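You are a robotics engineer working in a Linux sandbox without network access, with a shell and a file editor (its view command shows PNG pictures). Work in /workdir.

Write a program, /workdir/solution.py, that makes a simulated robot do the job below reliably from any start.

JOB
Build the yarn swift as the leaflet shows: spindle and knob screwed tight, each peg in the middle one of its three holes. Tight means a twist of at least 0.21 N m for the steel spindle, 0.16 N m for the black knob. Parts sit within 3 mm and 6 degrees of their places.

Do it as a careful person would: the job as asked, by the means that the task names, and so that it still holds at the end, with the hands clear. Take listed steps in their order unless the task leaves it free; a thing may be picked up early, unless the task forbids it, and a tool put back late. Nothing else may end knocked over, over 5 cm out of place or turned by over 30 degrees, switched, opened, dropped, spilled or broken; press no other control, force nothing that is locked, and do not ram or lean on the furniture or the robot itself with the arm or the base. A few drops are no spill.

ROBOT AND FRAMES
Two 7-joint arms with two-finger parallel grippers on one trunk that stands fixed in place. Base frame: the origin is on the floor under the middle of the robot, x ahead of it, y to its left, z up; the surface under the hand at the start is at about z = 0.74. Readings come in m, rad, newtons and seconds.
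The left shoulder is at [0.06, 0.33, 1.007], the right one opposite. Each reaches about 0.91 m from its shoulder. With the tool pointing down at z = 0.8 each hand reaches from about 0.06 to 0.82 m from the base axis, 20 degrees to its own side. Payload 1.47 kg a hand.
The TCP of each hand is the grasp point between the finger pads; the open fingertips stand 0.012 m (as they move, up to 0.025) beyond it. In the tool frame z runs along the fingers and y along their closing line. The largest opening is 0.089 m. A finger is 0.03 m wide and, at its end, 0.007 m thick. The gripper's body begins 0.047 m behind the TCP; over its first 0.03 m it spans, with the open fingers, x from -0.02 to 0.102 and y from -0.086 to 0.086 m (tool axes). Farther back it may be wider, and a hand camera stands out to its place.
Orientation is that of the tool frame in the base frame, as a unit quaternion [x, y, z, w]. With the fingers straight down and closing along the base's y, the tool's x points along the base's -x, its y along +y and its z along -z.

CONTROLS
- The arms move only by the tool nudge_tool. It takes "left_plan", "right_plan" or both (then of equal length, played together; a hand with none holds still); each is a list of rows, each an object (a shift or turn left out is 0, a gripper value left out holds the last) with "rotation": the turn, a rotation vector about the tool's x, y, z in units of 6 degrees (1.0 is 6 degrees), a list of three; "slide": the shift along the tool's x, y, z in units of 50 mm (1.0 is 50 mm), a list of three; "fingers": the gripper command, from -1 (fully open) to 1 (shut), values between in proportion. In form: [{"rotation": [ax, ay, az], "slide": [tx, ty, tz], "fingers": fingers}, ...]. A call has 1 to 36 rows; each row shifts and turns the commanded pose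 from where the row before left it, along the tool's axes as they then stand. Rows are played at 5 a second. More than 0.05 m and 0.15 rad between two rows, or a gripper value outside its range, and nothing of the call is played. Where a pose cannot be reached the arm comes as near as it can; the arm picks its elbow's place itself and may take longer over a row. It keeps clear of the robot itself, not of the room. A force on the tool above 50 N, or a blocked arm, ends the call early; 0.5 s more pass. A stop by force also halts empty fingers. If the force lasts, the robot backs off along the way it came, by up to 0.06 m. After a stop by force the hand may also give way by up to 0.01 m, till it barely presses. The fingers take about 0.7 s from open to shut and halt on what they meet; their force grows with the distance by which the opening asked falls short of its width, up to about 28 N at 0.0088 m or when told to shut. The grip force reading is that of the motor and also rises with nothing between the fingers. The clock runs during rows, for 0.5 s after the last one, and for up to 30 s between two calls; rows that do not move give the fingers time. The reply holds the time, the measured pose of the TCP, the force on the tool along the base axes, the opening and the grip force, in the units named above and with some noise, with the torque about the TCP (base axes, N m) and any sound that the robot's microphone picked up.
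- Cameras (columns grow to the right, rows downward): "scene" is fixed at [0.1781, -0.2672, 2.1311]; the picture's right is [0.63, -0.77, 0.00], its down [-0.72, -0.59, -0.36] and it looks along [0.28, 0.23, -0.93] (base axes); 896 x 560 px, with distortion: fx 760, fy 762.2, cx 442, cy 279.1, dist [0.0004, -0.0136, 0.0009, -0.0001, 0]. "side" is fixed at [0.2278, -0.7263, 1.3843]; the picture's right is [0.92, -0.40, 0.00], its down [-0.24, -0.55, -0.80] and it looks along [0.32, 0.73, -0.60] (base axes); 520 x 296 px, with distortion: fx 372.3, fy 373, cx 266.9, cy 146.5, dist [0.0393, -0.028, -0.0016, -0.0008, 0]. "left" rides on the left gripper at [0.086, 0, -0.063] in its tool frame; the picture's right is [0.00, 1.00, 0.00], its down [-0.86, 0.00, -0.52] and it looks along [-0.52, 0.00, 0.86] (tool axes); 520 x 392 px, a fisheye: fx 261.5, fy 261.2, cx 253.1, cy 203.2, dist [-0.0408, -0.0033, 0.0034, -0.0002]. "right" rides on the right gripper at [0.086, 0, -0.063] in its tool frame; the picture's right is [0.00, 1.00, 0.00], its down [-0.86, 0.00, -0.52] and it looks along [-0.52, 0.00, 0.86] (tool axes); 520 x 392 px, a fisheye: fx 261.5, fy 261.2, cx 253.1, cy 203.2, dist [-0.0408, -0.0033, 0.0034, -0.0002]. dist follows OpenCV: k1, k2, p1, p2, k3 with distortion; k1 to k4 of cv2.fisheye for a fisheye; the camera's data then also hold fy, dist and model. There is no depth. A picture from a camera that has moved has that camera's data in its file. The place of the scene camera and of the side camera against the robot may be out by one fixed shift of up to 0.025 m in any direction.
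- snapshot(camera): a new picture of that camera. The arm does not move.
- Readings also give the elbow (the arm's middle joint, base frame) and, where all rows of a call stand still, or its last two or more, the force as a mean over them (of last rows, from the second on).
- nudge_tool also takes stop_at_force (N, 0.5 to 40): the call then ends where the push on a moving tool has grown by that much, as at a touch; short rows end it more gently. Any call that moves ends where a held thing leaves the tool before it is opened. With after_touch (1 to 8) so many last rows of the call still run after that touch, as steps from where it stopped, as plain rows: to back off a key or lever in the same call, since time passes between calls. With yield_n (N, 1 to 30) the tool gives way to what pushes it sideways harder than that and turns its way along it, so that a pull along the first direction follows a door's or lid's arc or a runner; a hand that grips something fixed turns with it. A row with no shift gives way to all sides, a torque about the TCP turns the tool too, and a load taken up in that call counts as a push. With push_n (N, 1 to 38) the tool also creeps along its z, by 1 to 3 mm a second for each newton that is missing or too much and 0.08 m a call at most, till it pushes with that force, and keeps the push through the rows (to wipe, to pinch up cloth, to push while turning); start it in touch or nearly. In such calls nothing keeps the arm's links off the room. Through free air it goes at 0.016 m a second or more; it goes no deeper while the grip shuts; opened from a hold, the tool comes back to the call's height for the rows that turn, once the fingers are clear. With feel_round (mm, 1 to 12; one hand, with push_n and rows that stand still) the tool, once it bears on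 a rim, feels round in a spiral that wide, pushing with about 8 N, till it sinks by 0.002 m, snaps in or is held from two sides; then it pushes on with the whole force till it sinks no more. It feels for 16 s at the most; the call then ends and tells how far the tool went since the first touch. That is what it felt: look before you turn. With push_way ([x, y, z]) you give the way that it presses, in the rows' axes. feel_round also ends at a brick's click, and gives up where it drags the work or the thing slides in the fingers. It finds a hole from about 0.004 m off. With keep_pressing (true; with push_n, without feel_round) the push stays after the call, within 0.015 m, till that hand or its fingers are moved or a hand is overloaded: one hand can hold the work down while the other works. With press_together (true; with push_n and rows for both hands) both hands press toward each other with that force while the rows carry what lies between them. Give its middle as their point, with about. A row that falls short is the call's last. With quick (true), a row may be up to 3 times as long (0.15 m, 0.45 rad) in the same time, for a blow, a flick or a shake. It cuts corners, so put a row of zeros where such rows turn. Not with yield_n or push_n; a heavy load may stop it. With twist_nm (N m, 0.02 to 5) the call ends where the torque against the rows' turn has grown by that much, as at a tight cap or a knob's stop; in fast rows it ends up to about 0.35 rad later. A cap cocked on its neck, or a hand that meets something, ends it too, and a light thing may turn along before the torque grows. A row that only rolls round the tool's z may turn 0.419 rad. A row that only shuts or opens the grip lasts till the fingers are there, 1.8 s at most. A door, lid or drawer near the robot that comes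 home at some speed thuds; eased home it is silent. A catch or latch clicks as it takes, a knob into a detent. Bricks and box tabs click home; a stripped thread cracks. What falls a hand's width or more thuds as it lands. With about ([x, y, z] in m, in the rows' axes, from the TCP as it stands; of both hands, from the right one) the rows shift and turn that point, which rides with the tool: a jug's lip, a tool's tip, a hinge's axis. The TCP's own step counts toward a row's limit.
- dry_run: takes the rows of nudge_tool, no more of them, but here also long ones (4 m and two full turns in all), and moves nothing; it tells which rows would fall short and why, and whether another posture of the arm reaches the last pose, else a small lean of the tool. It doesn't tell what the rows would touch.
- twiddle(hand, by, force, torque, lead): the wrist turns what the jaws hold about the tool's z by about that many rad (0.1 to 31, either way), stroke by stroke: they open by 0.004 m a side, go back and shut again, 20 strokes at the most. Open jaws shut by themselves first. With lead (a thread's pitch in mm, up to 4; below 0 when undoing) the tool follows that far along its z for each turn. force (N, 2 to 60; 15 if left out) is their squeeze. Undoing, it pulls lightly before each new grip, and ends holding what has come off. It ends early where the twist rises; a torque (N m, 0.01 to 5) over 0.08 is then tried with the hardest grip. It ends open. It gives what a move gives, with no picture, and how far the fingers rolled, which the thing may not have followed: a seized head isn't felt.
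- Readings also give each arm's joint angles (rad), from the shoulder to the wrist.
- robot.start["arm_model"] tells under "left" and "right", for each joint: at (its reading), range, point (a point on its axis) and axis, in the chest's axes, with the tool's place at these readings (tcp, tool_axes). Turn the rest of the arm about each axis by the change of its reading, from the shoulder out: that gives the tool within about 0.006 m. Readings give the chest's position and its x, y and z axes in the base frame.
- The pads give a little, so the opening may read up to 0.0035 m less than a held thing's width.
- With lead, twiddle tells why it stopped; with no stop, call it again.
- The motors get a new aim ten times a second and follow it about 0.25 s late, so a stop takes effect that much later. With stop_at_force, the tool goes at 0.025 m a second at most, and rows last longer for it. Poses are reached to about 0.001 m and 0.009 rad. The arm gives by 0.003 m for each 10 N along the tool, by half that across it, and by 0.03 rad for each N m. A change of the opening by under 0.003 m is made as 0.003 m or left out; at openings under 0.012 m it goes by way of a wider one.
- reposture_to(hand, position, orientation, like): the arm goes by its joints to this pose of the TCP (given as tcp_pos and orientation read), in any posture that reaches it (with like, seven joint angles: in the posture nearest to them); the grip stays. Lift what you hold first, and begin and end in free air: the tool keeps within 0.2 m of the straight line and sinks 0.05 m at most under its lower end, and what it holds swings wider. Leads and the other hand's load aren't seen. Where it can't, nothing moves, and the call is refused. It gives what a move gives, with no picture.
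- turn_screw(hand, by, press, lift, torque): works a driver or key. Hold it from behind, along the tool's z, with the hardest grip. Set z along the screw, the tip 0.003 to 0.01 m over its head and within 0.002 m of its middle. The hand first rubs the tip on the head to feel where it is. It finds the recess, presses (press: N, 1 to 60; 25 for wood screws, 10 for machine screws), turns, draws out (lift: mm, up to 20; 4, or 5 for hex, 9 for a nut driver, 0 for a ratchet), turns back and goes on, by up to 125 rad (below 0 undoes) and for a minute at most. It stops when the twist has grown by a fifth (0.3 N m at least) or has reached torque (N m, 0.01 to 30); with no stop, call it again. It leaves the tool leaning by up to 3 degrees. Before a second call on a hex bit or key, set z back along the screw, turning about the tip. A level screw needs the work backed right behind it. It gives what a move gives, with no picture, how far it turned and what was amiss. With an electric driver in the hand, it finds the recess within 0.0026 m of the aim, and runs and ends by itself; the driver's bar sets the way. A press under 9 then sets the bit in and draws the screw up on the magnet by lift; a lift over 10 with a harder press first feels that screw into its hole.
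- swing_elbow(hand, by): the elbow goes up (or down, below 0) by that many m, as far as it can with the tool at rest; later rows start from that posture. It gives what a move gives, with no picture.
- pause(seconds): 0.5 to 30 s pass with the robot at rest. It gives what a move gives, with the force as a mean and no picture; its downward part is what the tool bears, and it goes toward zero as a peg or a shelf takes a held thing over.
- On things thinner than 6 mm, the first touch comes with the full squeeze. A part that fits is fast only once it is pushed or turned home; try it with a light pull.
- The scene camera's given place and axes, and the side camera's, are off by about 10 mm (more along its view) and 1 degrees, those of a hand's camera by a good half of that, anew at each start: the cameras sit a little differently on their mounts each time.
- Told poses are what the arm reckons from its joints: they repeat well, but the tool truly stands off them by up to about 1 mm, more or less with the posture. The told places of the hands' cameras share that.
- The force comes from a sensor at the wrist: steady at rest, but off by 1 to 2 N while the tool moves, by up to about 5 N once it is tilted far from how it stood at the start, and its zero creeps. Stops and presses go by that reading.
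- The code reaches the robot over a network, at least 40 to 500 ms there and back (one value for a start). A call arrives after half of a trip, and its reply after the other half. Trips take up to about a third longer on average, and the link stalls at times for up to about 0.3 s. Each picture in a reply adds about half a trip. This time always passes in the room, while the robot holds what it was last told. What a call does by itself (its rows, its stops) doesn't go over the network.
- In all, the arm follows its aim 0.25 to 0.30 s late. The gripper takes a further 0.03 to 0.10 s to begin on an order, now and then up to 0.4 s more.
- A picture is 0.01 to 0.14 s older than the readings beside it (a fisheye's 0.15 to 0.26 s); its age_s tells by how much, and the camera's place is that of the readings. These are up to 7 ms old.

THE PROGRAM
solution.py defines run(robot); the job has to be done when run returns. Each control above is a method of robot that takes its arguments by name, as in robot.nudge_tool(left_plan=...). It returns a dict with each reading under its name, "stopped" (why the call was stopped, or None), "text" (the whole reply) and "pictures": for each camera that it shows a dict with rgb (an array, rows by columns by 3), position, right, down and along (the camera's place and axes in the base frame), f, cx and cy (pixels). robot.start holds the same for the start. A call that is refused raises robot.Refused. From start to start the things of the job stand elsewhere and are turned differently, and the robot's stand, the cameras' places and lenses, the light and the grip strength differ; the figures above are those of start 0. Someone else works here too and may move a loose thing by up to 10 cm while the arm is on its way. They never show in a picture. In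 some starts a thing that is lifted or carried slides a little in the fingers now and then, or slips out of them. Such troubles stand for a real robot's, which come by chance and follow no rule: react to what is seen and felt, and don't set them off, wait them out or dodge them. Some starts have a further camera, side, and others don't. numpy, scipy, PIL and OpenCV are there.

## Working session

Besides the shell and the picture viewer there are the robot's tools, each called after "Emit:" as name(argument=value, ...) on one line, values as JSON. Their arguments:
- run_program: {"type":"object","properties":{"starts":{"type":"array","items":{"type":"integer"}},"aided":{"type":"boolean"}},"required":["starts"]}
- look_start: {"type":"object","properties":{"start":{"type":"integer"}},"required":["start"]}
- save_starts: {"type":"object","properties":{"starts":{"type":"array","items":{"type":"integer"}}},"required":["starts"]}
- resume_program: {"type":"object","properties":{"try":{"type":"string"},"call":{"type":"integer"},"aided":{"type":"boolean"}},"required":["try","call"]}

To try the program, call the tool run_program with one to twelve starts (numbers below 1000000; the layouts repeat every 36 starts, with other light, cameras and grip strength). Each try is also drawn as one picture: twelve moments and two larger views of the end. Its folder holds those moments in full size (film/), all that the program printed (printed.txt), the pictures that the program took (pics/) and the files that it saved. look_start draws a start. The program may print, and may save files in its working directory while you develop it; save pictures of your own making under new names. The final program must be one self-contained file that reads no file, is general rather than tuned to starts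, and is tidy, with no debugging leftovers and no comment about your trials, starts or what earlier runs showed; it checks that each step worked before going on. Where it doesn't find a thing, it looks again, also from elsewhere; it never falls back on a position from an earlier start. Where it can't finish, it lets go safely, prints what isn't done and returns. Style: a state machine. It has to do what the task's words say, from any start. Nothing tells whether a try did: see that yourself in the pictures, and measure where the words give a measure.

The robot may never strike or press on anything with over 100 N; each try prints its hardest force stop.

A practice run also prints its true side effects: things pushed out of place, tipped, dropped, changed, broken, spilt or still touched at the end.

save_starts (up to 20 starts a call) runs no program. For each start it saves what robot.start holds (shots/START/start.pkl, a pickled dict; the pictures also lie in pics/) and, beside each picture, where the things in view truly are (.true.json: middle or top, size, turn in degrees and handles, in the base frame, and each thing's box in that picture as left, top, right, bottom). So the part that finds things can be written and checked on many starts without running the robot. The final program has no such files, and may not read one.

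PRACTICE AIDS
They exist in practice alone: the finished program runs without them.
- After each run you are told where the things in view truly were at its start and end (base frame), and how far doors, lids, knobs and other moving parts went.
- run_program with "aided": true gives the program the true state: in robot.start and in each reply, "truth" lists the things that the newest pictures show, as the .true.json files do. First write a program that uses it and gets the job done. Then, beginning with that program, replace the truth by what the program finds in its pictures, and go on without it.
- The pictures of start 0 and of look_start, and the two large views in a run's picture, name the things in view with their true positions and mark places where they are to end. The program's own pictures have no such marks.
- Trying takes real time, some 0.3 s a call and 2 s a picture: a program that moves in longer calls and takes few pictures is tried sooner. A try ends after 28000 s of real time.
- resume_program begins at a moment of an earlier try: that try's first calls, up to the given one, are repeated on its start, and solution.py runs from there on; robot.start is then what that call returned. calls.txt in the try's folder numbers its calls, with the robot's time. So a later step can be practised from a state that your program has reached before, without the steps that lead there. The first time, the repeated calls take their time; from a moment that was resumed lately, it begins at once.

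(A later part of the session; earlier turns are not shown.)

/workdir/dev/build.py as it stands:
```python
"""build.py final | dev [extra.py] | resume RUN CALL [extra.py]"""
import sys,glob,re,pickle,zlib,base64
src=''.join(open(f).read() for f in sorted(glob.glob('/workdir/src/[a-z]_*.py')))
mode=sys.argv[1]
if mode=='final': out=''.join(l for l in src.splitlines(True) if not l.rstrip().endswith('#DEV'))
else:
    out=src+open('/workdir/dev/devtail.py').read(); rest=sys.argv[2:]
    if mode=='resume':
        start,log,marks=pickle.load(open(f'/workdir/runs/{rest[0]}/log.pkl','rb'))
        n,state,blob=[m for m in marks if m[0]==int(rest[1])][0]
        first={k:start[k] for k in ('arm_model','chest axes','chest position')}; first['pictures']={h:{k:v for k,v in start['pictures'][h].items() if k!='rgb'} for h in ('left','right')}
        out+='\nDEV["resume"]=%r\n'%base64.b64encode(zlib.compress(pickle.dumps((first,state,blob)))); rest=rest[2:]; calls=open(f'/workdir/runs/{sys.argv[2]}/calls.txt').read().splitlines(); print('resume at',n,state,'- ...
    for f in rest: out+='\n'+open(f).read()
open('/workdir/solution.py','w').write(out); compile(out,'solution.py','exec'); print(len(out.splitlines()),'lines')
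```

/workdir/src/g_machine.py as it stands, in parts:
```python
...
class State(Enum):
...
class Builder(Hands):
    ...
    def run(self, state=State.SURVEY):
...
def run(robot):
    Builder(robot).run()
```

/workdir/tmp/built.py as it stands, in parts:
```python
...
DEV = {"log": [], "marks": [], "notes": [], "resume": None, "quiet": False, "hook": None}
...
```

```bash
cd /workdir && grep -v "cross\|sight\|stroke" runs/068_start156/notes.txt | head -44 | cut -c1-170; cat > tmp/stop_after_screw.py <<'E'
def _main(b, state):
    b.on_tighten = lambda: State.DONE
    b.on_turn_arms = lambda: State.DONE
    b.run(state)
DEV["main"] = _main
E
python3 dev/build.py resume 066_start156 214 tmp/stop_after_screw.py
```

```text
1 t=536 MOUNT knob
   2 !! right hand out of reach, approached as far as the arm can: row 7 (row 7: joint 6, 7 at its end (1 is at the shoulder); short by 0.009 m and 0.052 rad)
   2 travel fell short right [104.6 115.0 41.2] [-0.457, 1.395, 1.749, 2.0, 1.805, -1.653, -3.061]
   5 REFUSED reposture_to it found no way there; nothing moved
   5 MISHAP reposture_to was refused: it found no way there; nothing moved
5 t=543 RECOVER knob
6 t=544 SEARCH knob
   9 !! right hand out of reach, approached as far as the arm can: row 15 (row 15: joint 6, 7 at its end (1 is at the shoulder); short by 0.004 m and 0.105 rad)
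   9 travel fell short right [1.8 4.5 -0.49] [-1.054, 1.08, 1.655, 2.059, 2.026, -1.653, -3.06]
   10 !! right hand out of reach, approached as far as the arm can: row 1 (row 1: joint 6, 7 at its end (1 is at the shoulder); short by 0.006 m and 0.0 rad)
   11 !! right hand out of reach, approached as far as the arm can: row 1 (row 1: joint 6, 7 at its end (1 is at the shoulder); short by 0.021 m and 0.0 rad)
   12 REFUSED reposture_to it found no way there; nothing moved
   12 MISHAP reposture_to was refused: it found no way there; nothing moved
12 t=553 RECOVER knob
13 t=554 SET_DOWN knob
   15 load 1 [-0.11 -0.05 0.00] [-0.01 0.08 0.00] 0.99 23
   17 put 0.10
20 t=572 FETCH knob
   20 plan right right 0.71 0.00 2.95 60.00
   25 grip 29.70 27.90 [0.0 0.30 -0.40]
   26 weight 0.30
26 t=585 MOUNT knob
   28 load 1 [0.14 -0.10 0.01] [-0.01 0.08 0.00] 0.96 23
   28 swift [-0.29 -0.00 0.0] [119.7 -149.1 164.7 -105.1]
   28 aim spindle [-0.37 -0.27 -0.00] 0.96 21
   33 gap -0.11 [0.30 0.50 -0.20]
33 t=597 SCREW knob
   35 lift -4.70
58 t=681 CHECK knob
   59 swift [-0.68 0.55 0.0] [116.4 -152.5 146.0 -123.8]
   59 check knob [-0.57 0.35 -1.2] 0.95 40 42
59 t=681 TURN_ARMS knob
   59 turn beech arm left 1.28 15.36
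   62 swift [-0.63 -0.05 0.0] [116.3 -152.3 146.0 -123.8]
   65 grip 28.10 27.80 [0.10 -0.80 0.0]
   66 turned [0.0 0.70 0.40]
   68 swift [0.18 0.17 0.0] [116.3 -152.3 161.1 -108.9]
68 t=702 TIGHTEN knob
   68 tighten plan 5.34 27
   71 swift [0.88 0.19 0.0] [116.4 -152.4 161.2 -108.9]
   74 grip 38.00 27.70 [0.50 0.30 -0.30]
   76 swift [-0.90 -0.88 0.0] [116.1 -152.8 161.0 -109.1]
   78 grip 29.70 28.10 [0.40 0.0 0.0]
   80 torque 0.19 -0.01 45.01 foot=-153 spin=-29 knob=42
resume at 214 NEXT_STEP -> call 201
2778 lines
```

Emit:
resume_program(try="066_start156", call=214, aided=true)

```text
start 156: the program ran to its end; ended at 637 s after 39 calls; force stops 0; side effects: none; picture: runs/069_start156/film.png
truly, at the start (base frame, m): beech foot middle [0.588, 0.072, 0.753], turned 74.0 degrees; walnut foot middle [0.622, -0.183, 0.753], turned 167.0 degrees; beech arm middle [0.489, 0.268, 0.749], turned -84.0 degrees; walnut arm middle [0.377, 0.095, 0.749], turned 79.0 degrees; wooden spacer middle [0.612, -0.288, 0.753], turned 122.0 degrees; brass bearing ring middle [0.674, -0.025, 0.744], turned -128.0 degrees; brass bearing ring middle [0.732, -0.308, 0.744], turned -172.0 degrees; wooden peg middle [0.603, 0.321, 0.798], turned 75.0 degrees; wooden peg middle [0.59, 0.272, 0.798], turned 75.0 degrees; wooden peg middle [0.651, 0.308, 0.798], turned 75.0 degrees; wooden peg middle [0.638, 0.259, 0.798], turned 75.0 degrees; steel spindle middle [0.725, 0.238, 0.799], turned 92.0 degrees; black knob middle [0.871, -0.21, 0.75], turned 19.0 degrees; peg block middle [0.645, 0.284, 0.753], turned -105.0 degrees
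truly, at the end (base frame, m): beech foot middle [0.521, -0.033, 0.753], turned -63.0 degrees; walnut foot middle [0.521, -0.033, 0.753], turned -151.0 degrees; beech arm middle [0.521, -0.033, 0.825], turned -27.0 degrees; walnut arm middle [0.521, -0.034, 0.825], turned 63.0 degrees; wooden spacer middle [0.52, -0.033, 0.795], turned 144.0 degrees; brass bearing ring middle [0.521, -0.033, 0.812], turned -179.0 degrees; brass bearing ring middle [0.52, -0.033, 0.838], turned 149.0 degrees; wooden peg middle [0.603, 0.321, 0.798], turned 75.0 degrees; wooden peg middle [0.59, 0.272, 0.798], turned 75.0 degrees; wooden peg middle [0.651, 0.308, 0.798], turned 75.0 degrees; wooden peg middle [0.638, 0.259, 0.798], turned 75.0 degrees; steel spindle middle [0.521, -0.033, 0.799], turned -6.0 degrees; black knob middle [0.521, -0.033, 0.853], turned 53.0 degrees; leaflet middle [0.863, 0.067, 0.873], turned -90.0 degrees; peg block middle [0.645, 0.284, 0.753], turned -105.0 degrees; starched round mat middle [0.625, 0.62, 0.788], turned -79.0 degrees
calls 39 real 143
```

```bash
cd /workdir && head -16 runs/069_start156/notes.txt | cut -c1-170; diff -r tmp/src_v4 src
```

```text
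1 t=522 FETCH knob
   1 plan right right 0.71 0.00 2.95 60.00
   2 flipped [-0.576, 0.375, 1.136, 2.271, 2.642, -0.763, -3.023]
   6 sight knob [1.4 0.14 0.00] 0.97 39
   8 grip 30.00 28.10 [-0.10 0.30 -0.30]
   9 weight -0.10
9 t=546 MOUNT knob
   11 load 1 [0.26 -0.11 0.01] [-0.01 0.06 0.00] 0.98 23
   11 cross beech arm 0.80 323 371
   11 cross beech foot 0.95 114 118
   11 swift [-0.25 -0.20 0.0] [119.7 -149.2 164.7 -105.1]
   11 aim spindle [-0.53 -0.15 -0.00] 0.99 21
   15 gap 2.39 [-0.10 0.10 0.0]
15 t=557 SCREW knob
   16 stroke 4.66 [-0.03 -0.50 -3.5] [-0.90 -1.9 2.7]
   19 stroke 9.90 [0.07 -0.10 -1.8] [-0.80 -0.30 2.9] 0.04 False
diff -r tmp/src_v4/c_arms.py src/c_arms.py
62a63,66
>     def aloft(self, tool, height):
>         """The pose, raised to that height if it is lower."""
>         return self.drawn_in(moved(tool, max(height - tool[2, 3], 0) * UP))
> 
142a147,151
> 
>     def has_flipped(self, hand):
>         """Whether the wrist is bent the other way than is usual for its pose."""
>         usual = self.arms[hand].solve(self.pose(hand))
>         return usual is not None and usual[5] - self.readings[f"{hand}_joint angles"][5] > 0.9
diff -r tmp/src_v4/f_skills.py src/f_skills.py
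59,60c59,60
<     def travel(self, hand, goal, opening=None, rest=0):
<         """Goes over everything to the goal, and sets the fingers on the way."""
---
>     def follow_route(self, hand, goal, opening=None, rest=0):
>         """Goes over everything toward the goal, and sets the fingers on the way. True if it gets there."""
70,79c70,83
<         if not rig.is_at(hand, goal, 6 * MM, 3 * DEG):
<             note("travel fell short", hand, (goal - rig.pose(hand))[:3, 3] * 1000, rig.readings[f"{hand}_joint angles"])  #DEV
<             here, there = (rig.arms[hand].drawn_in(moved(tool, max(PARK[2] - tool[2, 3], 0) * UP))
<                            for tool in (rig.pose(hand), goal))
<             rig.move(hand, here)
<             rig.reposture(hand, self.parking(hand))
<             rig.reposture(hand, there)
<             rig.move(hand, goal, rest=3)
<             if not rig.is_at(hand, goal, 6 * MM, 3 * DEG):
<                 raise Mishap(f"the {hand} hand did not get to its goal")
---
>         return rig.is_at(hand, goal, 6 * MM, 3 * DEG)
> 
>     def travel(self, hand, goal, opening=None, rest=0):
>         """Takes the hand to the goal. An arm that falls short takes a new posture at its parking place, where it has room."""
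>         rig, arm = self.rig, self.rig.arms[hand]
>         if self.follow_route(hand, goal, opening, rest):
>             return
>         note("travel fell short", hand, (goal - rig.pose(hand))[:3, 3] * 1000, rig.readings[f"{hand}_joint angles"])  #DEV
>         self.follow_route(hand, self.parking(hand))
>         rig.move(hand, arm.aloft(rig.pose(hand), PARK[2]))
>         rig.reposture(hand, self.parking(hand))
>         rig.reposture(hand, arm.aloft(goal, PARK[2]))
>         if not self.follow_route(hand, goal, opening, rest=3):
>             raise Mishap(f"the {hand} hand did not get to its goal")
180c184,189
<         self.travel(hand, rig.arms[hand].drawn_in(moved(tool, hover * UP)), stance.opening, rest=3)
---
>         above = rig.arms[hand].drawn_in(moved(tool, hover * UP))
>         self.travel(hand, above, stance.opening, rest=3)
>         if rig.has_flipped(hand):
>             note("flipped", rig.readings[f"{hand}_joint angles"])  #DEV
>             self.park(hand)
>             self.travel(hand, above, stance.opening, rest=3)
diff -r tmp/src_v4/g_machine.py src/g_machine.py
44c44
<         self.interrupted = State.SURVEY
---
>         self.interrupted, self.search_failed = State.SURVEY, False
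59a60
>                 self.search_failed = state is State.SEARCH
386a388,389
>         if self.loads and self.search_failed:
>             return State.SET_DOWN
411a415
>                 self.park(hand)
```

```bash
cd /workdir && python3 dev/build.py final && python3 tmp/unused.py; cp solution.py tmp/final_v5.py; grep -n "DEV\|note(\|truth\|open(" solution.py | head; awk 'length>135' solution.py | wc -l
```

```text
2615 lines
never read: ['_', '__bool__']
undefined: []
long lines []
[]
['# Poses (4 x 4 matrices)', '# Shapes', "# Each part's origin is the middle of its underside as it sits in the finished swift.", '# The ways in which each part can lie; the first is the usual one.', '# Pictures', "# The materials against which a part's outline cannot be made out.", "# Fitting a part's outline to pictures", "# Dark side faces merge with their shadows, so the top face's border is used as well.", '# Searching the table', '# The arms', '# Ways to hold the parts', '# Planning', '# The job and the table', '# A cross has the same outline after each quarter turn, so one that roughly fits has made none.', '# Skills', "# Camera places, headings and tilts for the left hand; the right hand's are their mirror images.", '# The arm gives while it grips, so the way back is reckoned once the fingers are open.', '# The state machine', '# A fit or a plan that is left without data counts as a mishap too.', '# The knob drags an arm round over the holding hand, which therefore leaves backward rather than upward.']
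0
```

Emit:
run_program(starts=[161,162,163,164,165,166,167,168,169,170,171,192])

```text
start 161: the program ran to its end; ended at 1128 s after 520 calls; force stops 0; side effects: none; picture: runs/070_start161/film.png
truly, at the start (base frame, m): beech foot middle [0.672, 0.07, 0.753], turned -98.0 degrees; walnut foot middle [0.401, -0.059, 0.753], turned -105.0 degrees; beech arm middle [0.412, 0.23, 0.749], turned 95.0 degrees; walnut arm middle [0.566, 0.03, 0.749], turned -93.0 degrees; wooden spacer middle [0.48, -0.086, 0.753], turned -4.0 degrees; brass bearing ring middle [0.571, -0.215, 0.744], turned -66.0 degrees; brass bearing ring middle [0.754, -0.072, 0.744], turned -97.0 degrees; wooden peg middle [0.549, 0.314, 0.798], turned 79.0 degrees; wooden peg middle [0.539, 0.265, 0.798], turned 79.0 degrees; wooden peg middle [0.598, 0.304, 0.798], turned 79.0 degrees; wooden peg middle [0.588, 0.255, 0.798], turned 79.0 degrees; steel spindle middle [0.763, 0.369, 0.751], turned -51.0 degrees; black knob middle [0.698, -0.215, 0.75], turned -109.0 degrees; peg block middle [0.593, 0.28, 0.753], turned -101.0 degrees
truly, at the end (base frame, m): beech foot middle [0.541, -0.018, 0.753], turned -121.0 degrees; walnut foot middle [0.541, -0.018, 0.753], turned -30.0 degrees; beech arm middle [0.54, -0.018, 0.825], turned 104.0 degrees; walnut arm middle [0.541, -0.018, 0.825], turned -166.0 degrees; wooden spacer middle [0.541, -0.019, 0.795], turned -12.0 degrees; brass bearing ring middle [0.541, -0.018, 0.812], turned -138.0 degrees; brass bearing ring middle [0.541, -0.018, 0.838], turned -95.0 degrees; wooden peg middle [0.647, 0.01, 0.866], turned -61.0 degrees; wooden peg middle [0.434, -0.046, 0.866], turned 75.0 degrees; wooden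 peg middle [0.568, -0.125, 0.866], turned -150.0 degrees; wooden peg middle [0.513, 0.089, 0.866], turned 0.0 degrees; steel spindle middle [0.541, -0.018, 0.799], turned -25.0 degrees; black knob middle [0.541, -0.018, 0.853], turned -6.0 degrees; peg block middle [0.592, 0.28, 0.753], turned -101.0 degrees; starched round mat middle [0.625, 0.62, 0.788], turned -79.0 degrees
beech foot: the fingers did not close on the part
spindle: turned home with 0.29 N m
knob: turned home with 0.29 N m
The swift is built.

start 162: the program ran to its end; ended at 1312 s after 506 calls; force stops 0; side effects: none; picture: runs/070_start162/film.png
truly, at the start (base frame, m): beech foot middle [0.64, 0.14, 0.753], turned -167.0 degrees; walnut foot middle [0.443, -0.093, 0.753], turned -113.0 degrees; beech arm middle [0.429, 0.207, 0.749], turned 111.0 degrees; walnut arm middle [0.545, -0.12, 0.749], turned -90.0 degrees; wooden spacer middle [0.739, -0.04, 0.753], turned -155.0 degrees; brass bearing ring middle [0.812, -0.189, 0.744], turned -71.0 degrees; brass bearing ring middle [0.692, -0.299, 0.744], turned 65.0 degrees; wooden peg middle [0.613, 0.353, 0.798], turned 108.0 degrees; wooden peg middle [0.628, 0.305, 0.798], turned 108.0 degrees; wooden peg middle [0.66, 0.368, 0.798], turned 108.0 degrees; wooden peg middle [0.675, 0.32, 0.798], turned 108.0 degrees; steel spindle middle [0.807, 0.287, 0.751], turned 147.0 degrees; black knob middle [0.619, -0.29, 0.75], turned 115.0 degrees; peg block middle [0.668, 0.344, 0.753], turned -72.0 degrees
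truly, at the end (base frame, m): beech foot middle [0.565, -0.064, 0.753], turned 34.0 degrees; walnut foot middle [0.565, -0.064, 0.753], turned 125.0 degrees; beech arm middle [0.565, -0.064, 0.825], turned 81.0 degrees; walnut arm middle [0.565, -0.064, 0.825], turned 170.0 degrees; wooden spacer middle [0.565, -0.064, 0.795], turned 155.0 degrees; brass bearing ring middle [0.565, -0.064, 0.838], turned -65.0 degrees; brass bearing ring middle [0.565, -0.064, 0.812], turned -18.0 degrees; wooden peg middle [0.673, -0.084, 0.866], turned -55.0 degrees; wooden peg middle [0.457, -0.044, 0.866], turned 155.0 degrees; wooden peg middle [0.581, 0.044, 0.866], turned 36.0 degrees; wooden peg middle [0.548, -0.173, 0.866], turned -114.0 degrees; steel spindle middle [0.565, -0.064, 0.799], turned -20.0 degrees; black knob middle [0.565, -0.064, 0.853], turned 159.0 degrees; peg block middle [0.667, 0.344, 0.753], turned -72.0 degrees; starched round mat middle [0.675, 0.67, 0.788], turned -79.0 degrees
spindle: turned home with 0.29 N m
knob: turned home with 0.29 N m
The swift is built.

start 163: the program ran to its end; ended at 1223 s after 502 calls; force stops 0; side effects: none; picture: runs/070_start163/film.png
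truly, at the start (base frame, m): beech foot middle [0.618, 0.118, 0.753], turned -79.0 degrees; walnut foot middle [0.642, -0.093, 0.753], turned -176.0 degrees; beech arm middle [0.424, 0.295, 0.749], turned -63.0 degrees; walnut arm middle [0.485, -0.13, 0.749], turned -87.0 degrees; wooden spacer middle [0.542, 0.084, 0.753], turned 147.0 degrees; brass bearing ring middle [0.426, -0.108, 0.744], turned 10.0 degrees; brass bearing ring middle [0.796, -0.302, 0.744], turned -175.0 degrees; wooden peg middle [0.581, 0.336, 0.798], turned 101.0 degrees; wooden peg middle [0.59, 0.287, 0.798], turned 101.0 degrees; wooden peg middle [0.63, 0.345, 0.798], turned 101.0 degrees; wooden peg middle [0.64, 0.296, 0.798], turned 101.0 degrees; steel spindle middle [0.804, 0.33, 0.751], turned 43.0 degrees; black knob middle [0.594, -0.202, 0.75], turned -28.0 degrees; peg block middle [0.635, 0.32, 0.753], turned -79.0 degrees
truly, at the end (base frame, m): beech foot middle [0.524, -0.003, 0.753], turned -139.0 degrees; walnut foot middle [0.524, -0.004, 0.753], turned 131.0 degrees; beech arm middle [0.523, -0.003, 0.825], turned -93.0 degrees; walnut arm middle [0.523, -0.003, 0.825], turned 175.0 degrees; wooden spacer middle [0.524, -0.003, 0.795], turned -159.0 degrees; brass bearing ring middle [0.524, -0.003, 0.812], turned -29.0 degrees; brass bearing ring middle [0.524, -0.003, 0.838], turned -133.0 degrees; wooden peg middle [0.634, -0.013, 0.866], turned -50.0 degrees; wooden peg middle [0.414, 0.006, 0.866], turned 160.0 degrees; wooden peg middle [0.53, 0.107, 0.866], turned 41.0 degrees; wooden peg middle [0.517, -0.113, 0.866], turned -93.0 degrees; steel spindle middle [0.524, -0.003, 0.799], turned 21.0 degrees; black knob middle [0.524, -0.003, 0.853],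 turned 41.0 degrees; peg block middle [0.635, 0.32, 0.753], turned -79.0 degrees; starched round mat middle [0.625, 0.67, 0.788], turned -79.0 degrees
spindle: turned home with 0.29 N m
knob: turned home with 0.24 N m
The swift is built.

start 164: the program ran to its end; ended at 1381 s after 554 calls; force stops 0; side effects: none; picture: runs/070_start164/film.png
truly, at the start (base frame, m): beech foot middle [0.679, 0.06, 0.753], turned -177.0 degrees; walnut foot middle [0.605, -0.148, 0.753], turned -71.0 degrees; beech arm middle [0.495, 0.23, 0.749], turned -90.0 degrees; walnut arm middle [0.396, 0.036, 0.749], turned 88.0 degrees; wooden spacer middle [0.747, -0.285, 0.753], turned -126.0 degrees; brass bearing ring middle [0.571, 0.117, 0.744], turned -72.0 degrees; brass bearing ring middle [0.714, -0.025, 0.744], turned 143.0 degrees; wooden peg middle [0.573, 0.269, 0.798], turned 104.0 degrees; wooden peg middle [0.585, 0.221, 0.798], turned 104.0 degrees; wooden peg middle [0.622, 0.281, 0.798], turned 104.0 degrees; wooden peg middle [0.634, 0.233, 0.798], turned 104.0 degrees; steel spindle middle [0.709, 0.212, 0.751], turned -110.0 degrees; black knob middle [0.88, -0.256, 0.75], turned -50.0 degrees; peg block middle [0.628, 0.257, 0.753], turned -76.0 degrees
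truly, at the end (base frame, m): beech foot middle [0.566, -0.106, 0.753], turned 38.0 degrees; walnut foot middle [0.566, -0.106, 0.753], turned -51.0 degrees; beech arm middle [0.566, -0.106, 0.825], turned -95.0 degrees; walnut arm middle [0.566, -0.106, 0.825], turned -7.0 degrees; wooden spacer middle [0.566, -0.106, 0.795], turned -147.0 degrees; brass bearing ring middle [0.566, -0.105, 0.838], turned 176.0 degrees; brass bearing ring middle [0.566, -0.105, 0.812], turned 88.0 degrees; wooden peg middle [0.675, -0.118, 0.866], turned -52.0 degrees; wooden peg middle [0.457, -0.093, 0.866], turned 158.0 degrees; wooden peg middle [0.575, 0.004, 0.866], turned 40.0 degrees; wooden peg middle [0.556, -0.215, 0.866], turned -65.0 degrees; steel spindle middle [0.566, -0.106, 0.799], turned -73.0 degrees; black knob middle [0.566, -0.106, 0.853], turned -29.0 degrees; starched round mat middle [0.625, 0.62, 0.788], turned -79.0 degrees; drying stand middle [0.625, 0.62, 0.763], turned 90.0 degrees; peg block middle [0.627, 0.257, 0.753], turned -76.0 degrees
beech foot: the hand touched something on its way down
beech foot: stopped in row 4 (left hand): the held thing left the tool; the commanded pose is now the measured one
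spindle: turned home with 0.28 N m
beech arm: stopped in row 4 (right hand): the held thing left the tool; the commanded pose is now the measured one
knob: turned home with 0.29 N m
The swift is built.

start 165: the program ran to its end; ended at 1213 s after 488 calls; force stops 0; side effects: none; picture: runs/070_start165/film.png
truly, at the start (base frame, m): beech foot middle [0.612, -0.075, 0.753], turned -51.0 degrees; walnut foot middle [0.66, -0.236, 0.753], turned 165.0 degrees; beech arm middle [0.415, 0.182, 0.749], turned 61.0 degrees; walnut arm middle [0.413, -0.172, 0.749], turned -109.0 degrees; wooden spacer middle [0.639, -0.317, 0.753], turned -176.0 degrees; brass bearing ring middle [0.533, -0.376, 0.744], turned 112.0 degrees; brass bearing ring middle [0.841, -0.354, 0.744], turned -41.0 degrees; wooden peg middle [0.597, 0.191, 0.798], turned 59.0 degrees; wooden peg middle [0.571, 0.148, 0.798], turned 59.0 degrees; wooden peg middle [0.64, 0.165, 0.798], turned 59.0 degrees; wooden peg middle [0.614, 0.123, 0.798], turned 59.0 degrees; steel spindle middle [0.761, 0.253, 0.751], turned 151.0 degrees; black knob middle [0.575, -0.316, 0.75], turned 15.0 degrees; starched round mat middle [0.625, 0.52, 0.788], turned -79.0 degrees; drying stand middle [0.625, 0.52, 0.763], turned 90.0 degrees
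truly, at the end (base frame, m): beech foot middle [0.487, -0.078, 0.753], turned 54.0 degrees; walnut foot middle [0.487, -0.078, 0.753], turned 145.0 degrees; beech arm middle [0.487, -0.077, 0.825], turned 99.0 degrees; walnut arm middle [0.488, -0.078, 0.825], turned 9.0 degrees; wooden spacer middle [0.488, -0.078, 0.795], turned -109.0 degrees; brass bearing ring middle [0.488, -0.078, 0.812], turned 86.0 degrees; brass bearing ring middle [0.488, -0.078, 0.838], turned -58.0 degrees; wooden peg middle [0.595, -0.06, 0.866], turned -66.0 degrees; wooden peg middle [0.378, -0.096, 0.866], turned 85.0 degrees; wooden peg middle [0.505, -0.186, 0.866], turned -155.0 degrees; wooden peg middle [0.469, 0.031, 0.866], turned -6.0 degrees; steel spindle middle [0.487, -0.078, 0.799], turned 2.0 degrees; black knob middle [0.487, -0.078, 0.853], turned 116.0 degrees; starched round mat middle [0.625, 0.52, 0.788], turned -79.0 degrees
spindle: turned home with 0.29 N m
knob: turned home with 0.26 N m
The swift is built.

start 166: the program ran to its end; ended at 1103 s after 490 calls; force stops 0; side effects: none; picture: runs/070_start166/film.png
truly, at the start (base frame, m): beech foot middle [0.642, 0.11, 0.753], turned -60.0 degrees; walnut foot middle [0.643, -0.083, 0.753], turned -9.0 degrees; beech arm middle [0.451, 0.375, 0.749], turned -81.0 degrees; walnut arm middle [0.487, -0.073, 0.749], turned -87.0 degrees; wooden spacer middle [0.552, -0.163, 0.753], turned -92.0 degrees; brass bearing ring middle [0.375, 0.109, 0.744], turned 8.0 degrees; brass bearing ring middle [0.834, -0.186, 0.744], turned 116.0 degrees; wooden peg middle [0.602, 0.328, 0.798], turned 104.0 degrees; wooden peg middle [0.614, 0.28, 0.798], turned 104.0 degrees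; wooden peg middle [0.65, 0.34, 0.798], turned 104.0 degrees; wooden peg middle [0.662, 0.292, 0.798], turned 104.0 degrees; steel spindle middle [0.732, 0.28, 0.799], turned 109.0 degrees; black knob middle [0.624, -0.228, 0.75], turned 155.0 degrees; peg block middle [0.656, 0.316, 0.753], turned -76.0 degrees
truly, at the end (base frame, m): beech foot middle [0.502, 0.007, 0.753], turned -141.0 degrees; walnut foot middle [0.502, 0.007, 0.753], turned -50.0 degrees; beech arm middle [0.501, 0.008, 0.825], turned -95.0 degrees; walnut arm middle [0.502, 0.007, 0.825], turned -5.0 degrees; wooden spacer middle [0.502, 0.007, 0.795], turned -122.0 degrees; brass bearing ring middle [0.502, 0.008, 0.812], turned -50.0 degrees; brass bearing ring middle [0.502, 0.007, 0.838], turned 140.0 degrees; wooden peg middle [0.492, -0.102, 0.866], turned -141.0 degrees; wooden peg middle [0.512, 0.118, 0.866], turned 69.0 degrees; wooden peg middle [0.612, -0.002, 0.866], turned -51.0 degrees; wooden peg middle [0.392, 0.017, 0.866], turned 175.0 degrees; steel spindle middle [0.502, 0.007, 0.799], turned 5.0 degrees; black knob middle [0.502, 0.007, 0.853], turned 169.0 degrees; peg block middle [0.656, 0.317, 0.753], turned -76.0 degrees; starched round mat middle [0.625, 0.72, 0.788], turned -79.0 degrees
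spindle: turned home with 0.29 N m
knob: turned home with 0.29 N m
The swift is built.

start 167: the program ran to its end; ended at 1076 s after 487 calls; force stops 0; side effects: none; picture: runs/070_start167/film.png
truly, at the start (base frame, m): beech foot middle [0.465, -0.096, 0.753], turned 87.0 degrees; walnut foot middle [0.68, -0.158, 0.753], turned 4.0 degrees; beech arm middle [0.382, 0.161, 0.749], turned -51.0 degrees; walnut arm middle [0.54, -0.231, 0.749], turned -92.0 degrees; wooden spacer middle [0.409, -0.269, 0.753], turned -5.0 degrees; brass bearing ring middle [0.723, -0.007, 0.744], turned -34.0 degrees; brass bearing ring middle [0.633, -0.407, 0.744], turned -91.0 degrees; wooden peg middle [0.661, 0.263, 0.798], turned 88.0 degrees; wooden peg middle [0.659, 0.213, 0.798], turned 88.0 degrees; wooden peg middle [0.711, 0.262, 0.798], turned 88.0 degrees; wooden peg middle [0.709, 0.212, 0.798], turned 88.0 degrees; steel spindle middle [0.803, 0.149, 0.751], turned -94.0 degrees; black knob middle [0.711, -0.221, 0.75], turned -108.0 degrees; starched round mat middle [0.675, 0.57, 0.788], turned -79.0 degrees; drying stand middle [0.675, 0.57, 0.763], turned 90.0 degrees
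truly, at the end (base frame, m): beech foot middle [0.523, -0.108, 0.753], turned 21.0 degrees; walnut foot middle [0.523, -0.108, 0.753], turned -69.0 degrees; beech arm middle [0.523, -0.108, 0.825], turned -113.0 degrees; walnut arm middle [0.523, -0.107, 0.825], turned 156.0 degrees; wooden spacer middle [0.523, -0.108, 0.795], turned -91.0 degrees; brass bearing ring middle [0.524, -0.108, 0.812], turned -123.0 degrees; brass bearing ring middle [0.523, -0.108, 0.838], turned -56.0 degrees; wooden peg middle [0.625, -0.152, 0.866], turned -85.0 degrees; wooden peg middle [0.423, -0.063, 0.866], turned 142.0 degrees; wooden peg middle [0.566, -0.006, 0.866], turned 6.0 degrees; wooden peg middle [0.481, -0.209, 0.866], turned -113.0 degrees; steel spindle middle [0.523, -0.108, 0.799], turned -125.0 degrees; black knob middle [0.523, -0.108, 0.853], turned -149.0 degrees; starched round mat middle [0.675, 0.57, 0.788], turned -79.0 degrees; drying stand middle [0.675, 0.57, 0.763], turned 90.0 degrees
spindle: turned home with 0.29 N m
knob: turned home with 0.29 N m
The swift is built.

start 168: the program ran to its end; ended at 1147 s after 486 calls; force stops 0; side effects: none; picture: runs/070_start168/film.png
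truly, at the start (base frame, m): beech foot middle [0.577, 0.109, 0.753], turned -107.0 degrees; walnut foot middle [0.575, -0.141, 0.753], turned 154.0 degrees; beech arm middle [0.45, 0.253, 0.749], turned -91.0 degrees; walnut arm middle [0.344, -0.032, 0.749], turned -85.0 degrees; wooden spacer middle [0.722, -0.112, 0.753], turned 76.0 degrees; brass bearing ring middle [0.696, 0.041, 0.744], turned 147.0 degrees; brass bearing ring middle [0.7, -0.339, 0.744], turned -61.0 degrees; wooden peg middle [0.589, 0.31, 0.798], turned 86.0 degrees; wooden peg middle [0.586, 0.261, 0.798], turned 86.0 degrees; wooden peg middle [0.639, 0.307, 0.798], turned 86.0 degrees; wooden peg middle [0.636, 0.257, 0.798], turned 86.0 degrees; steel spindle middle [0.79, 0.324, 0.751], turned 48.0 degrees; black knob middle [0.62, -0.3, 0.75], turned 178.0 degrees; peg block middle [0.637, 0.282, 0.753], turned -94.0 degrees
truly, at the end (base frame, m): beech foot middle [0.545, -0.02, 0.753], turned 129.0 degrees; walnut foot middle [0.545, -0.021, 0.753], turned -141.0 degrees; beech arm middle [0.545, -0.02, 0.825], turned -7.0 degrees; walnut arm middle [0.545, -0.02, 0.825], turned -97.0 degrees; wooden spacer middle [0.545, -0.02, 0.795], turned 68.0 degrees; brass bearing ring middle [0.545, -0.02, 0.812], turned 138.0 degrees; brass bearing ring middle [0.545, -0.02, 0.838], turned 33.0 degrees; wooden peg middle [0.655, -0.032, 0.866], turned -67.0 degrees; wooden peg middle [0.436, -0.008, 0.866], turned 158.0 degrees; wooden peg middle [0.558, 0.09, 0.866], turned 33.0 degrees; wooden peg middle [0.532, -0.129, 0.866], turned -96.0 degrees; steel spindle middle [0.545, -0.02, 0.799], turned 1.0 degrees; black knob middle [0.545, -0.02, 0.853], turned -119.0 degrees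; starched round mat middle [0.625, 0.62, 0.788], turned -79.0 degrees; peg block middle [0.638, 0.282, 0.753], turned -94.0 degrees
spindle: turned home with 0.27 N m
knob: its thread has not caught
knob: turned home with 0.29 N m
The swift is built.

start 169: the program ran to its end; ended at 1377 s after 556 calls; force stops 0; side effects: none; picture: runs/070_start169/film.png
truly, at the start (base frame, m): beech foot middle [0.613, -0.049, 0.753], turned 136.0 degrees; walnut foot middle [0.643, -0.191, 0.753], turned 5.0 degrees; beech arm middle [0.467, 0.192, 0.749], turned -82.0 degrees; walnut arm middle [0.426, -0.201, 0.749], turned 100.0 degrees; wooden spacer middle [0.716, -0.358, 0.753], turned 2.0 degrees; brass bearing ring middle [0.642, 0.079, 0.744], turned 149.0 degrees; brass bearing ring middle [0.662, -0.294, 0.744], turned -46.0 degrees; wooden peg middle [0.586, 0.207, 0.798], turned 120.0 degrees; wooden peg middle [0.611, 0.163, 0.798], turned 119.0 degrees; wooden peg middle [0.63, 0.231, 0.798], turned 119.0 degrees; wooden peg middle [0.654, 0.188, 0.798], turned 119.0 degrees; steel spindle middle [0.679, 0.306, 0.751], turned 101.0 degrees; black knob middle [0.741, -0.277, 0.75], turned 121.0 degrees; starched round mat middle [0.625, 0.57, 0.788], turned -79.0 degrees; drying stand middle [0.625, 0.57, 0.763], turned 90.0 degrees
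truly, at the end (base frame, m): beech foot middle [0.519, -0.108, 0.753], turned -161.0 degrees; walnut foot middle [0.519, -0.108, 0.753], turned -69.0 degrees; beech arm middle [0.518, -0.108, 0.825], turned -114.0 degrees; walnut arm middle [0.518, -0.108, 0.825], turned -25.0 degrees; wooden spacer middle [0.519, -0.108, 0.795], turned -14.0 degrees; brass bearing ring middle [0.519, -0.108, 0.812], turned 109.0 degrees; brass bearing ring middle [0.519, -0.108, 0.838], turned -47.0 degrees; wooden peg middle [0.474, -0.208, 0.866], turned -129.0 degrees; wooden peg middle [0.419, -0.061, 0.866], turned 140.0 degrees; wooden peg middle [0.563, -0.008, 0.866], turned 51.0 degrees; wooden peg middle [0.618, -0.155, 0.866], turned -40.0 degrees; steel spindle middle [0.519, -0.108, 0.799], turned -75.0 degrees; black knob middle [0.519, -0.108, 0.853], turned 39.0 degrees; starched round mat middle [0.625, 0.57, 0.788], turned -79.0 degrees; drying stand middle [0.625, 0.57, 0.763], turned 90.0 degrees; peg block middle [0.642, 0.209, 0.753], turned -60.0 degrees
spindle: turned home with 0.19 N m
spindle: turned home with 0.24 N m
beech arm: the hand touched something on its way down
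knob: turned home with 0.29 N m
The swift is built.

start 170: the program ran to its end; ended at 1150 s after 496 calls; force stops 0; side effects: none; picture: runs/070_start170/film.png
truly, at the start (base frame, m): beech foot middle [0.657, 0.05, 0.753], turned -95.0 degrees; walnut foot middle [0.548, 0.097, 0.753], turned -95.0 degrees; beech arm middle [0.454, 0.184, 0.749], turned 100.0 degrees; walnut arm middle [0.412, -0.071, 0.749], turned 177.0 degrees; wooden spacer middle [0.623, -0.098, 0.753], turned 159.0 degrees; brass bearing ring middle [0.719, -0.092, 0.744], turned 142.0 degrees; brass bearing ring middle [0.643, -0.271, 0.744], turned 85.0 degrees; wooden peg middle [0.572, 0.314, 0.798], turned 97.0 degrees; wooden peg middle [0.578, 0.265, 0.798], turned 97.0 degrees; wooden peg middle [0.622, 0.32, 0.798], turned 97.0 degrees; wooden peg middle [0.627, 0.27, 0.798], turned 97.0 degrees; steel spindle middle [0.759, 0.295, 0.751], turned -29.0 degrees; black knob middle [0.592, -0.179, 0.75], turned 4.0 degrees; starched round mat middle [0.625, 0.62, 0.788], turned -79.0 degrees; drying stand middle [0.625, 0.62, 0.763], turned 90.0 degrees
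truly, at the end (base frame, m): beech foot middle [0.48, -0.111, 0.753], turned -46.0 degrees; walnut foot middle [0.48, -0.111, 0.753], turned -135.0 degrees; beech arm middle [0.48, -0.11, 0.825], turned 2.0 degrees; walnut arm middle [0.48, -0.11, 0.825], turned -90.0 degrees; wooden spacer middle [0.481, -0.11, 0.795], turned 87.0 degrees; brass bearing ring middle [0.481, -0.11, 0.838], turned 125.0 degrees; brass bearing ring middle [0.481, -0.11, 0.812], turned 77.0 degrees; wooden peg middle [0.48, -0.22, 0.866], turned -135.0 degrees; wooden peg middle [0.479, 0.0, 0.866], turned 75.0 degrees; wooden peg middle [0.591, -0.106, 0.866], turned -58.0 degrees; wooden peg middle [0.37, -0.113, 0.866], turned 167.0 degrees; steel spindle middle [0.48, -0.111, 0.799], turned -87.0 degrees; black knob middle [0.48, -0.111, 0.853], turned -179.0 degrees; starched round mat middle [0.625, 0.62, 0.788], turned -79.0 degrees; peg block middle [0.624, 0.295, 0.753], turned -83.0 degrees; drying stand middle [0.625, 0.62, 0.763], turned 90.0 degrees
spindle: turned home with 0.27 N m
knob: turned home with 0.29 N m
The swift is built.

start 171: the program ran to its end; ended at 1255 s after 540 calls; force stops 0; side effects: none; picture: runs/070_start171/film.png
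truly, at the start (base frame, m): beech foot middle [0.66, -0.084, 0.753], turned 0.0 degrees; walnut foot middle [0.652, -0.298, 0.753], turned 167.0 degrees; beech arm middle [0.558, 0.067, 0.749], turned -4.0 degrees; walnut arm middle [0.508, -0.166, 0.749], turned -92.0 degrees; wooden spacer middle [0.327, -0.022, 0.753], turned 136.0 degrees; brass bearing ring middle [0.381, -0.231, 0.744], turned -132.0 degrees; brass bearing ring middle [0.664, -0.191, 0.744], turned 137.0 degrees; wooden peg middle [0.508, 0.234, 0.798], turned 114.0 degrees; wooden peg middle [0.528, 0.188, 0.798], turned 114.0 degrees; wooden peg middle [0.554, 0.254, 0.798], turned 114.0 degrees; wooden peg middle [0.574, 0.209, 0.798], turned 114.0 degrees; steel spindle middle [0.709, 0.22, 0.751], turned -38.0 degrees; black knob middle [0.56, -0.423, 0.75], turned -78.0 degrees; peg block middle [0.564, 0.231, 0.753], turned -66.0 degrees
truly, at the end (base frame, m): beech foot middle [0.527, -0.078, 0.753], turned 45.0 degrees; walnut foot middle [0.527, -0.078, 0.753], turned 136.0 degrees; beech arm middle [0.527, -0.078, 0.825], turned -89.0 degrees; walnut arm middle [0.527, -0.078, 0.825], turned -179.0 degrees; wooden spacer middle [0.527, -0.078, 0.795], turned 38.0 degrees; brass bearing ring middle [0.527, -0.078, 0.838], turned -133.0 degrees; brass bearing ring middle [0.527, -0.078, 0.812], turned 87.0 degrees; wooden peg middle [0.53, -0.188, 0.866], turned -118.0 degrees; wooden peg middle [0.525, 0.032, 0.866], turned 77.0 degrees; wooden peg middle [0.637, -0.075, 0.866], turned -30.0 degrees; wooden peg middle [0.417, -0.08, 0.866], turned 166.0 degrees; steel spindle middle [0.527, -0.078, 0.799], turned -26.0 degrees; black knob middle [0.527, -0.078, 0.853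], turned -29.0 degrees; starched round mat middle [0.625, 0.57, 0.788], turned -79.0 degrees; drying stand middle [0.625, 0.57, 0.763], turned 90.0 degrees; peg block middle [0.564, 0.232, 0.753], turned -66.0 degrees
spindle: turned home with 0.29 N m
spacer: the fingers did not close on the part
knob: turned home with 0.29 N m
The swift is built.

start 192: the program ran to its end; ended at 1223 s after 486 calls; force stops 0; side effects: none; picture: runs/070_start192/film.png
truly, at the start (base frame, m): beech foot middle [0.588, 0.072, 0.753], turned 74.0 degrees; walnut foot middle [0.622, -0.183, 0.753], turned 167.0 degrees; beech arm middle [0.489, 0.268, 0.749], turned -84.0 degrees; walnut arm middle [0.377, 0.095, 0.749], turned 79.0 degrees; wooden spacer middle [0.612, -0.288, 0.753], turned 122.0 degrees; brass bearing ring middle [0.674, -0.025, 0.744], turned -128.0 degrees; brass bearing ring middle [0.732, -0.308, 0.744], turned -172.0 degrees; wooden peg middle [0.603, 0.321, 0.798], turned 75.0 degrees; wooden peg middle [0.59, 0.272, 0.798], turned 75.0 degrees; wooden peg middle [0.651, 0.308, 0.798], turned 75.0 degrees; wooden peg middle [0.638, 0.259, 0.798], turned 75.0 degrees; steel spindle middle [0.725, 0.238, 0.799], turned 92.0 degrees; black knob middle [0.871, -0.21, 0.75], turned 19.0 degrees; starched round mat middle [0.625, 0.62, 0.788], turned -79.0 degrees; drying stand middle [0.625, 0.62, 0.763], turned 90.0 degrees; leaflet middle [0.863, 0.067, 0.873], turned -90.0 degrees
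truly, at the end (base frame, m): beech foot middle [0.523, -0.035, 0.753], turned -50.0 degrees; walnut foot middle [0.523, -0.035, 0.753], turned -139.0 degrees; beech arm middle [0.522, -0.035, 0.825], turned -6.0 degrees; walnut arm middle [0.522, -0.034, 0.825], turned 84.0 degrees; wooden spacer middle [0.523, -0.035, 0.795], turned 109.0 degrees; brass bearing ring middle [0.523, -0.034, 0.812], turned -171.0 degrees; brass bearing ring middle [0.523, -0.034, 0.838], turned -163.0 degrees; wooden peg middle [0.632, -0.046, 0.866], turned -81.0 degrees; wooden peg middle [0.413, -0.023, 0.866], turned 68.0 degrees; wooden peg middle [0.533, 0.076, 0.866], turned 10.0 degrees; wooden peg middle [0.512, -0.145, 0.866], turned 144.0 degrees; steel spindle middle [0.523, -0.035, 0.799], turned -40.0 degrees; black knob middle [0.523, -0.035, 0.853], turned 24.0 degrees; starched round mat middle [0.625, 0.62, 0.788], turned -79.0 degrees; peg block middle [0.644, 0.284, 0.753], turned -105.0 degrees
spindle: turned home with 0.29 N m
knob: turned home with 0.29 N m
The swift is built.
```

```bash
cd /workdir && cmp solution.py tmp/final_v5.py && cmp solution.py runs/070_start192/solution.py && echo same; for d in runs/070_*; do echo $d $(tail -1 $d/printed.txt); done; sed -n 1,40p solution.py
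```

```text
same
runs/070_start161 The swift is built.
runs/070_start162 The swift is built.
runs/070_start163 The swift is built.
runs/070_start164 The swift is built.
runs/070_start165 The swift is built.
runs/070_start166 The swift is built.
runs/070_start167 The swift is built.
runs/070_start168 The swift is built.
runs/070_start169 The swift is built.
runs/070_start170 The swift is built.
runs/070_start171 The swift is built.
runs/070_start192 The swift is built.
"""Builds the yarn swift: feet, spindle, spacer, rings, arms, knob and pegs, in the leaflet's order.

The hand cameras are calibrated on the parts themselves and every part is located by fitting its
outline. Grasps and paths are checked against a model of the table top. A state machine runs the
steps; each step looks before it grips, checks its result, and is taken up again after a mishap.
"""
import itertools
from collections import Counter
from dataclasses import dataclass
from enum import Enum, auto
from functools import cached_property, lru_cache

import cv2
import numpy as np
from scipy.ndimage import map_coordinates
from scipy.spatial import cKDTree
from scipy.spatial.transform import Rotation

MM = 0.001
DEG = np.pi / 180
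TABLE = 0.740
UP = np.array([0.0, 0.0, 1.0])
HANDS = ("left", "right")
SIDE = {"left": 1.0, "right": -1.0}
OTHER = {"left": "right", "right": "left"}
WIDEST = 0.0888
PITCH = 1.25 * MM


# ---------------------------------------------------------------------------------------------
# Poses (4 x 4 matrices)
# ---------------------------------------------------------------------------------------------

def pose(rotation=None, place=(0, 0, 0)):
    result = np.eye(4)
    if rotation is not None:
        result[:3, :3] = rotation
    result[:3, 3] = place
    return result
```

View /workdir/runs/070_start164/film.png

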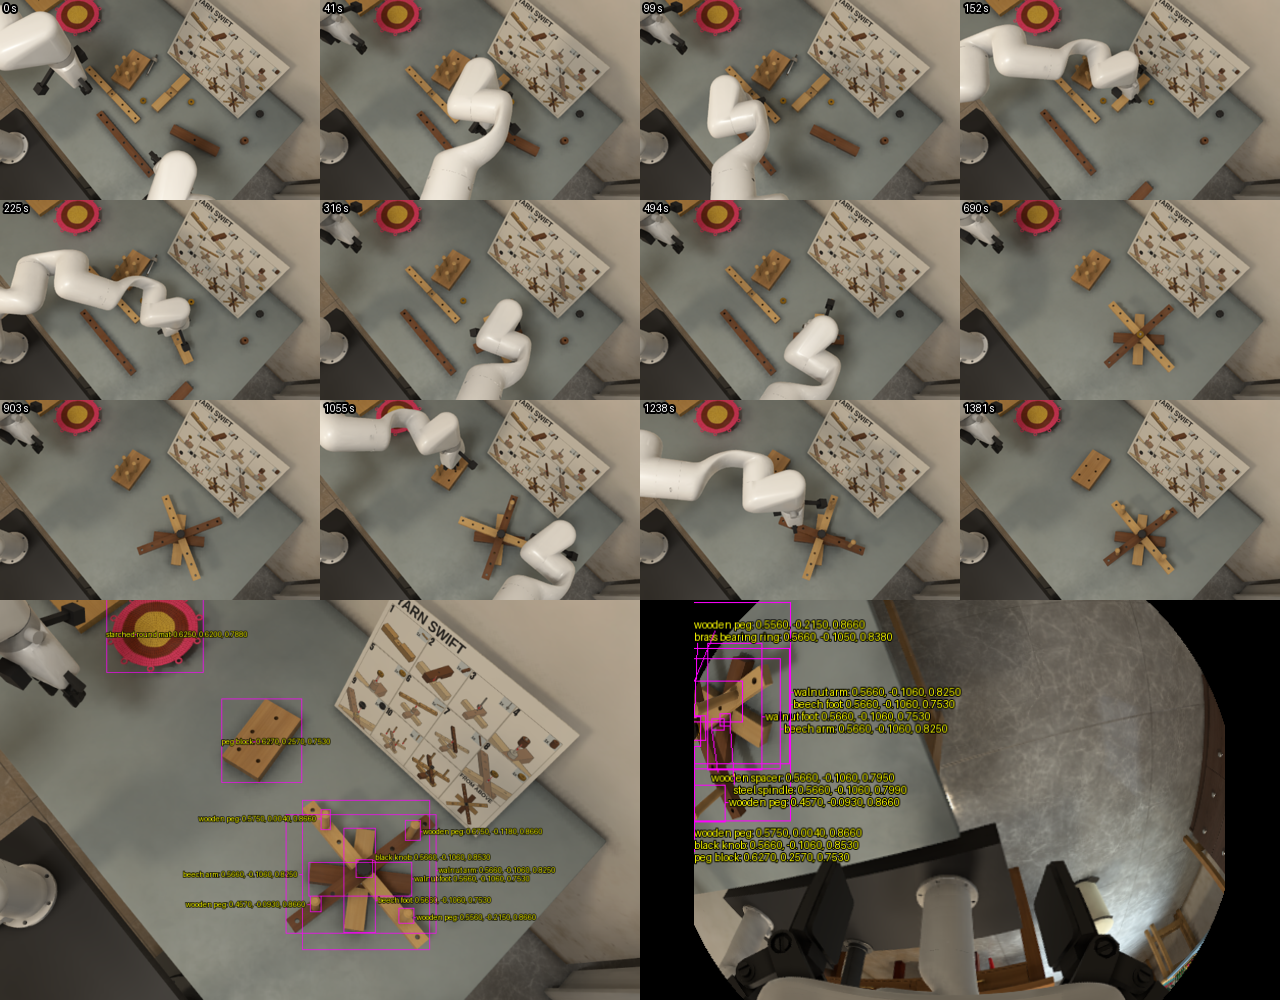

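View /workdir/runs/070_start192/film.png

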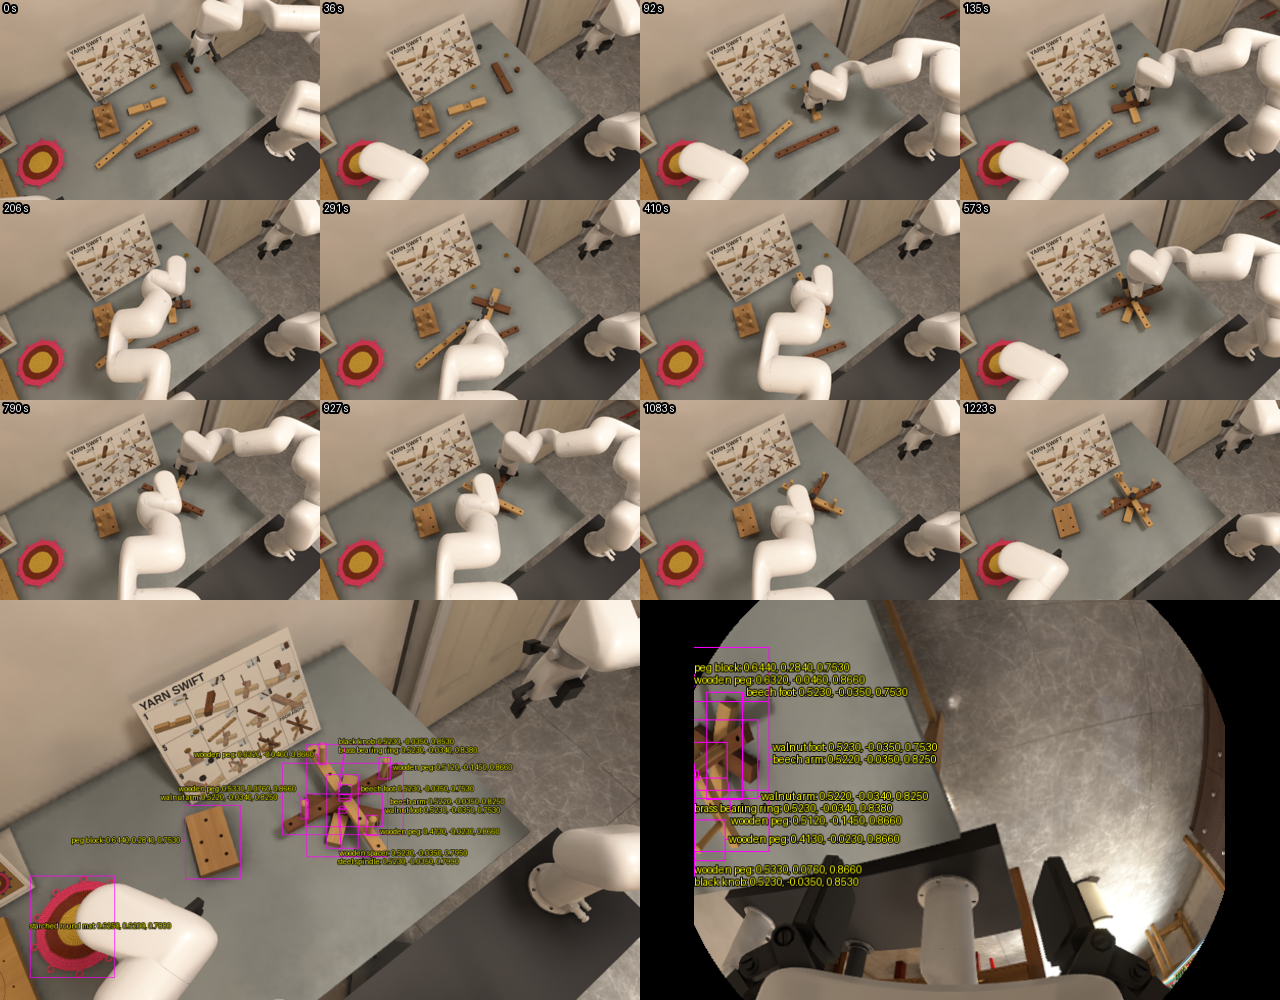

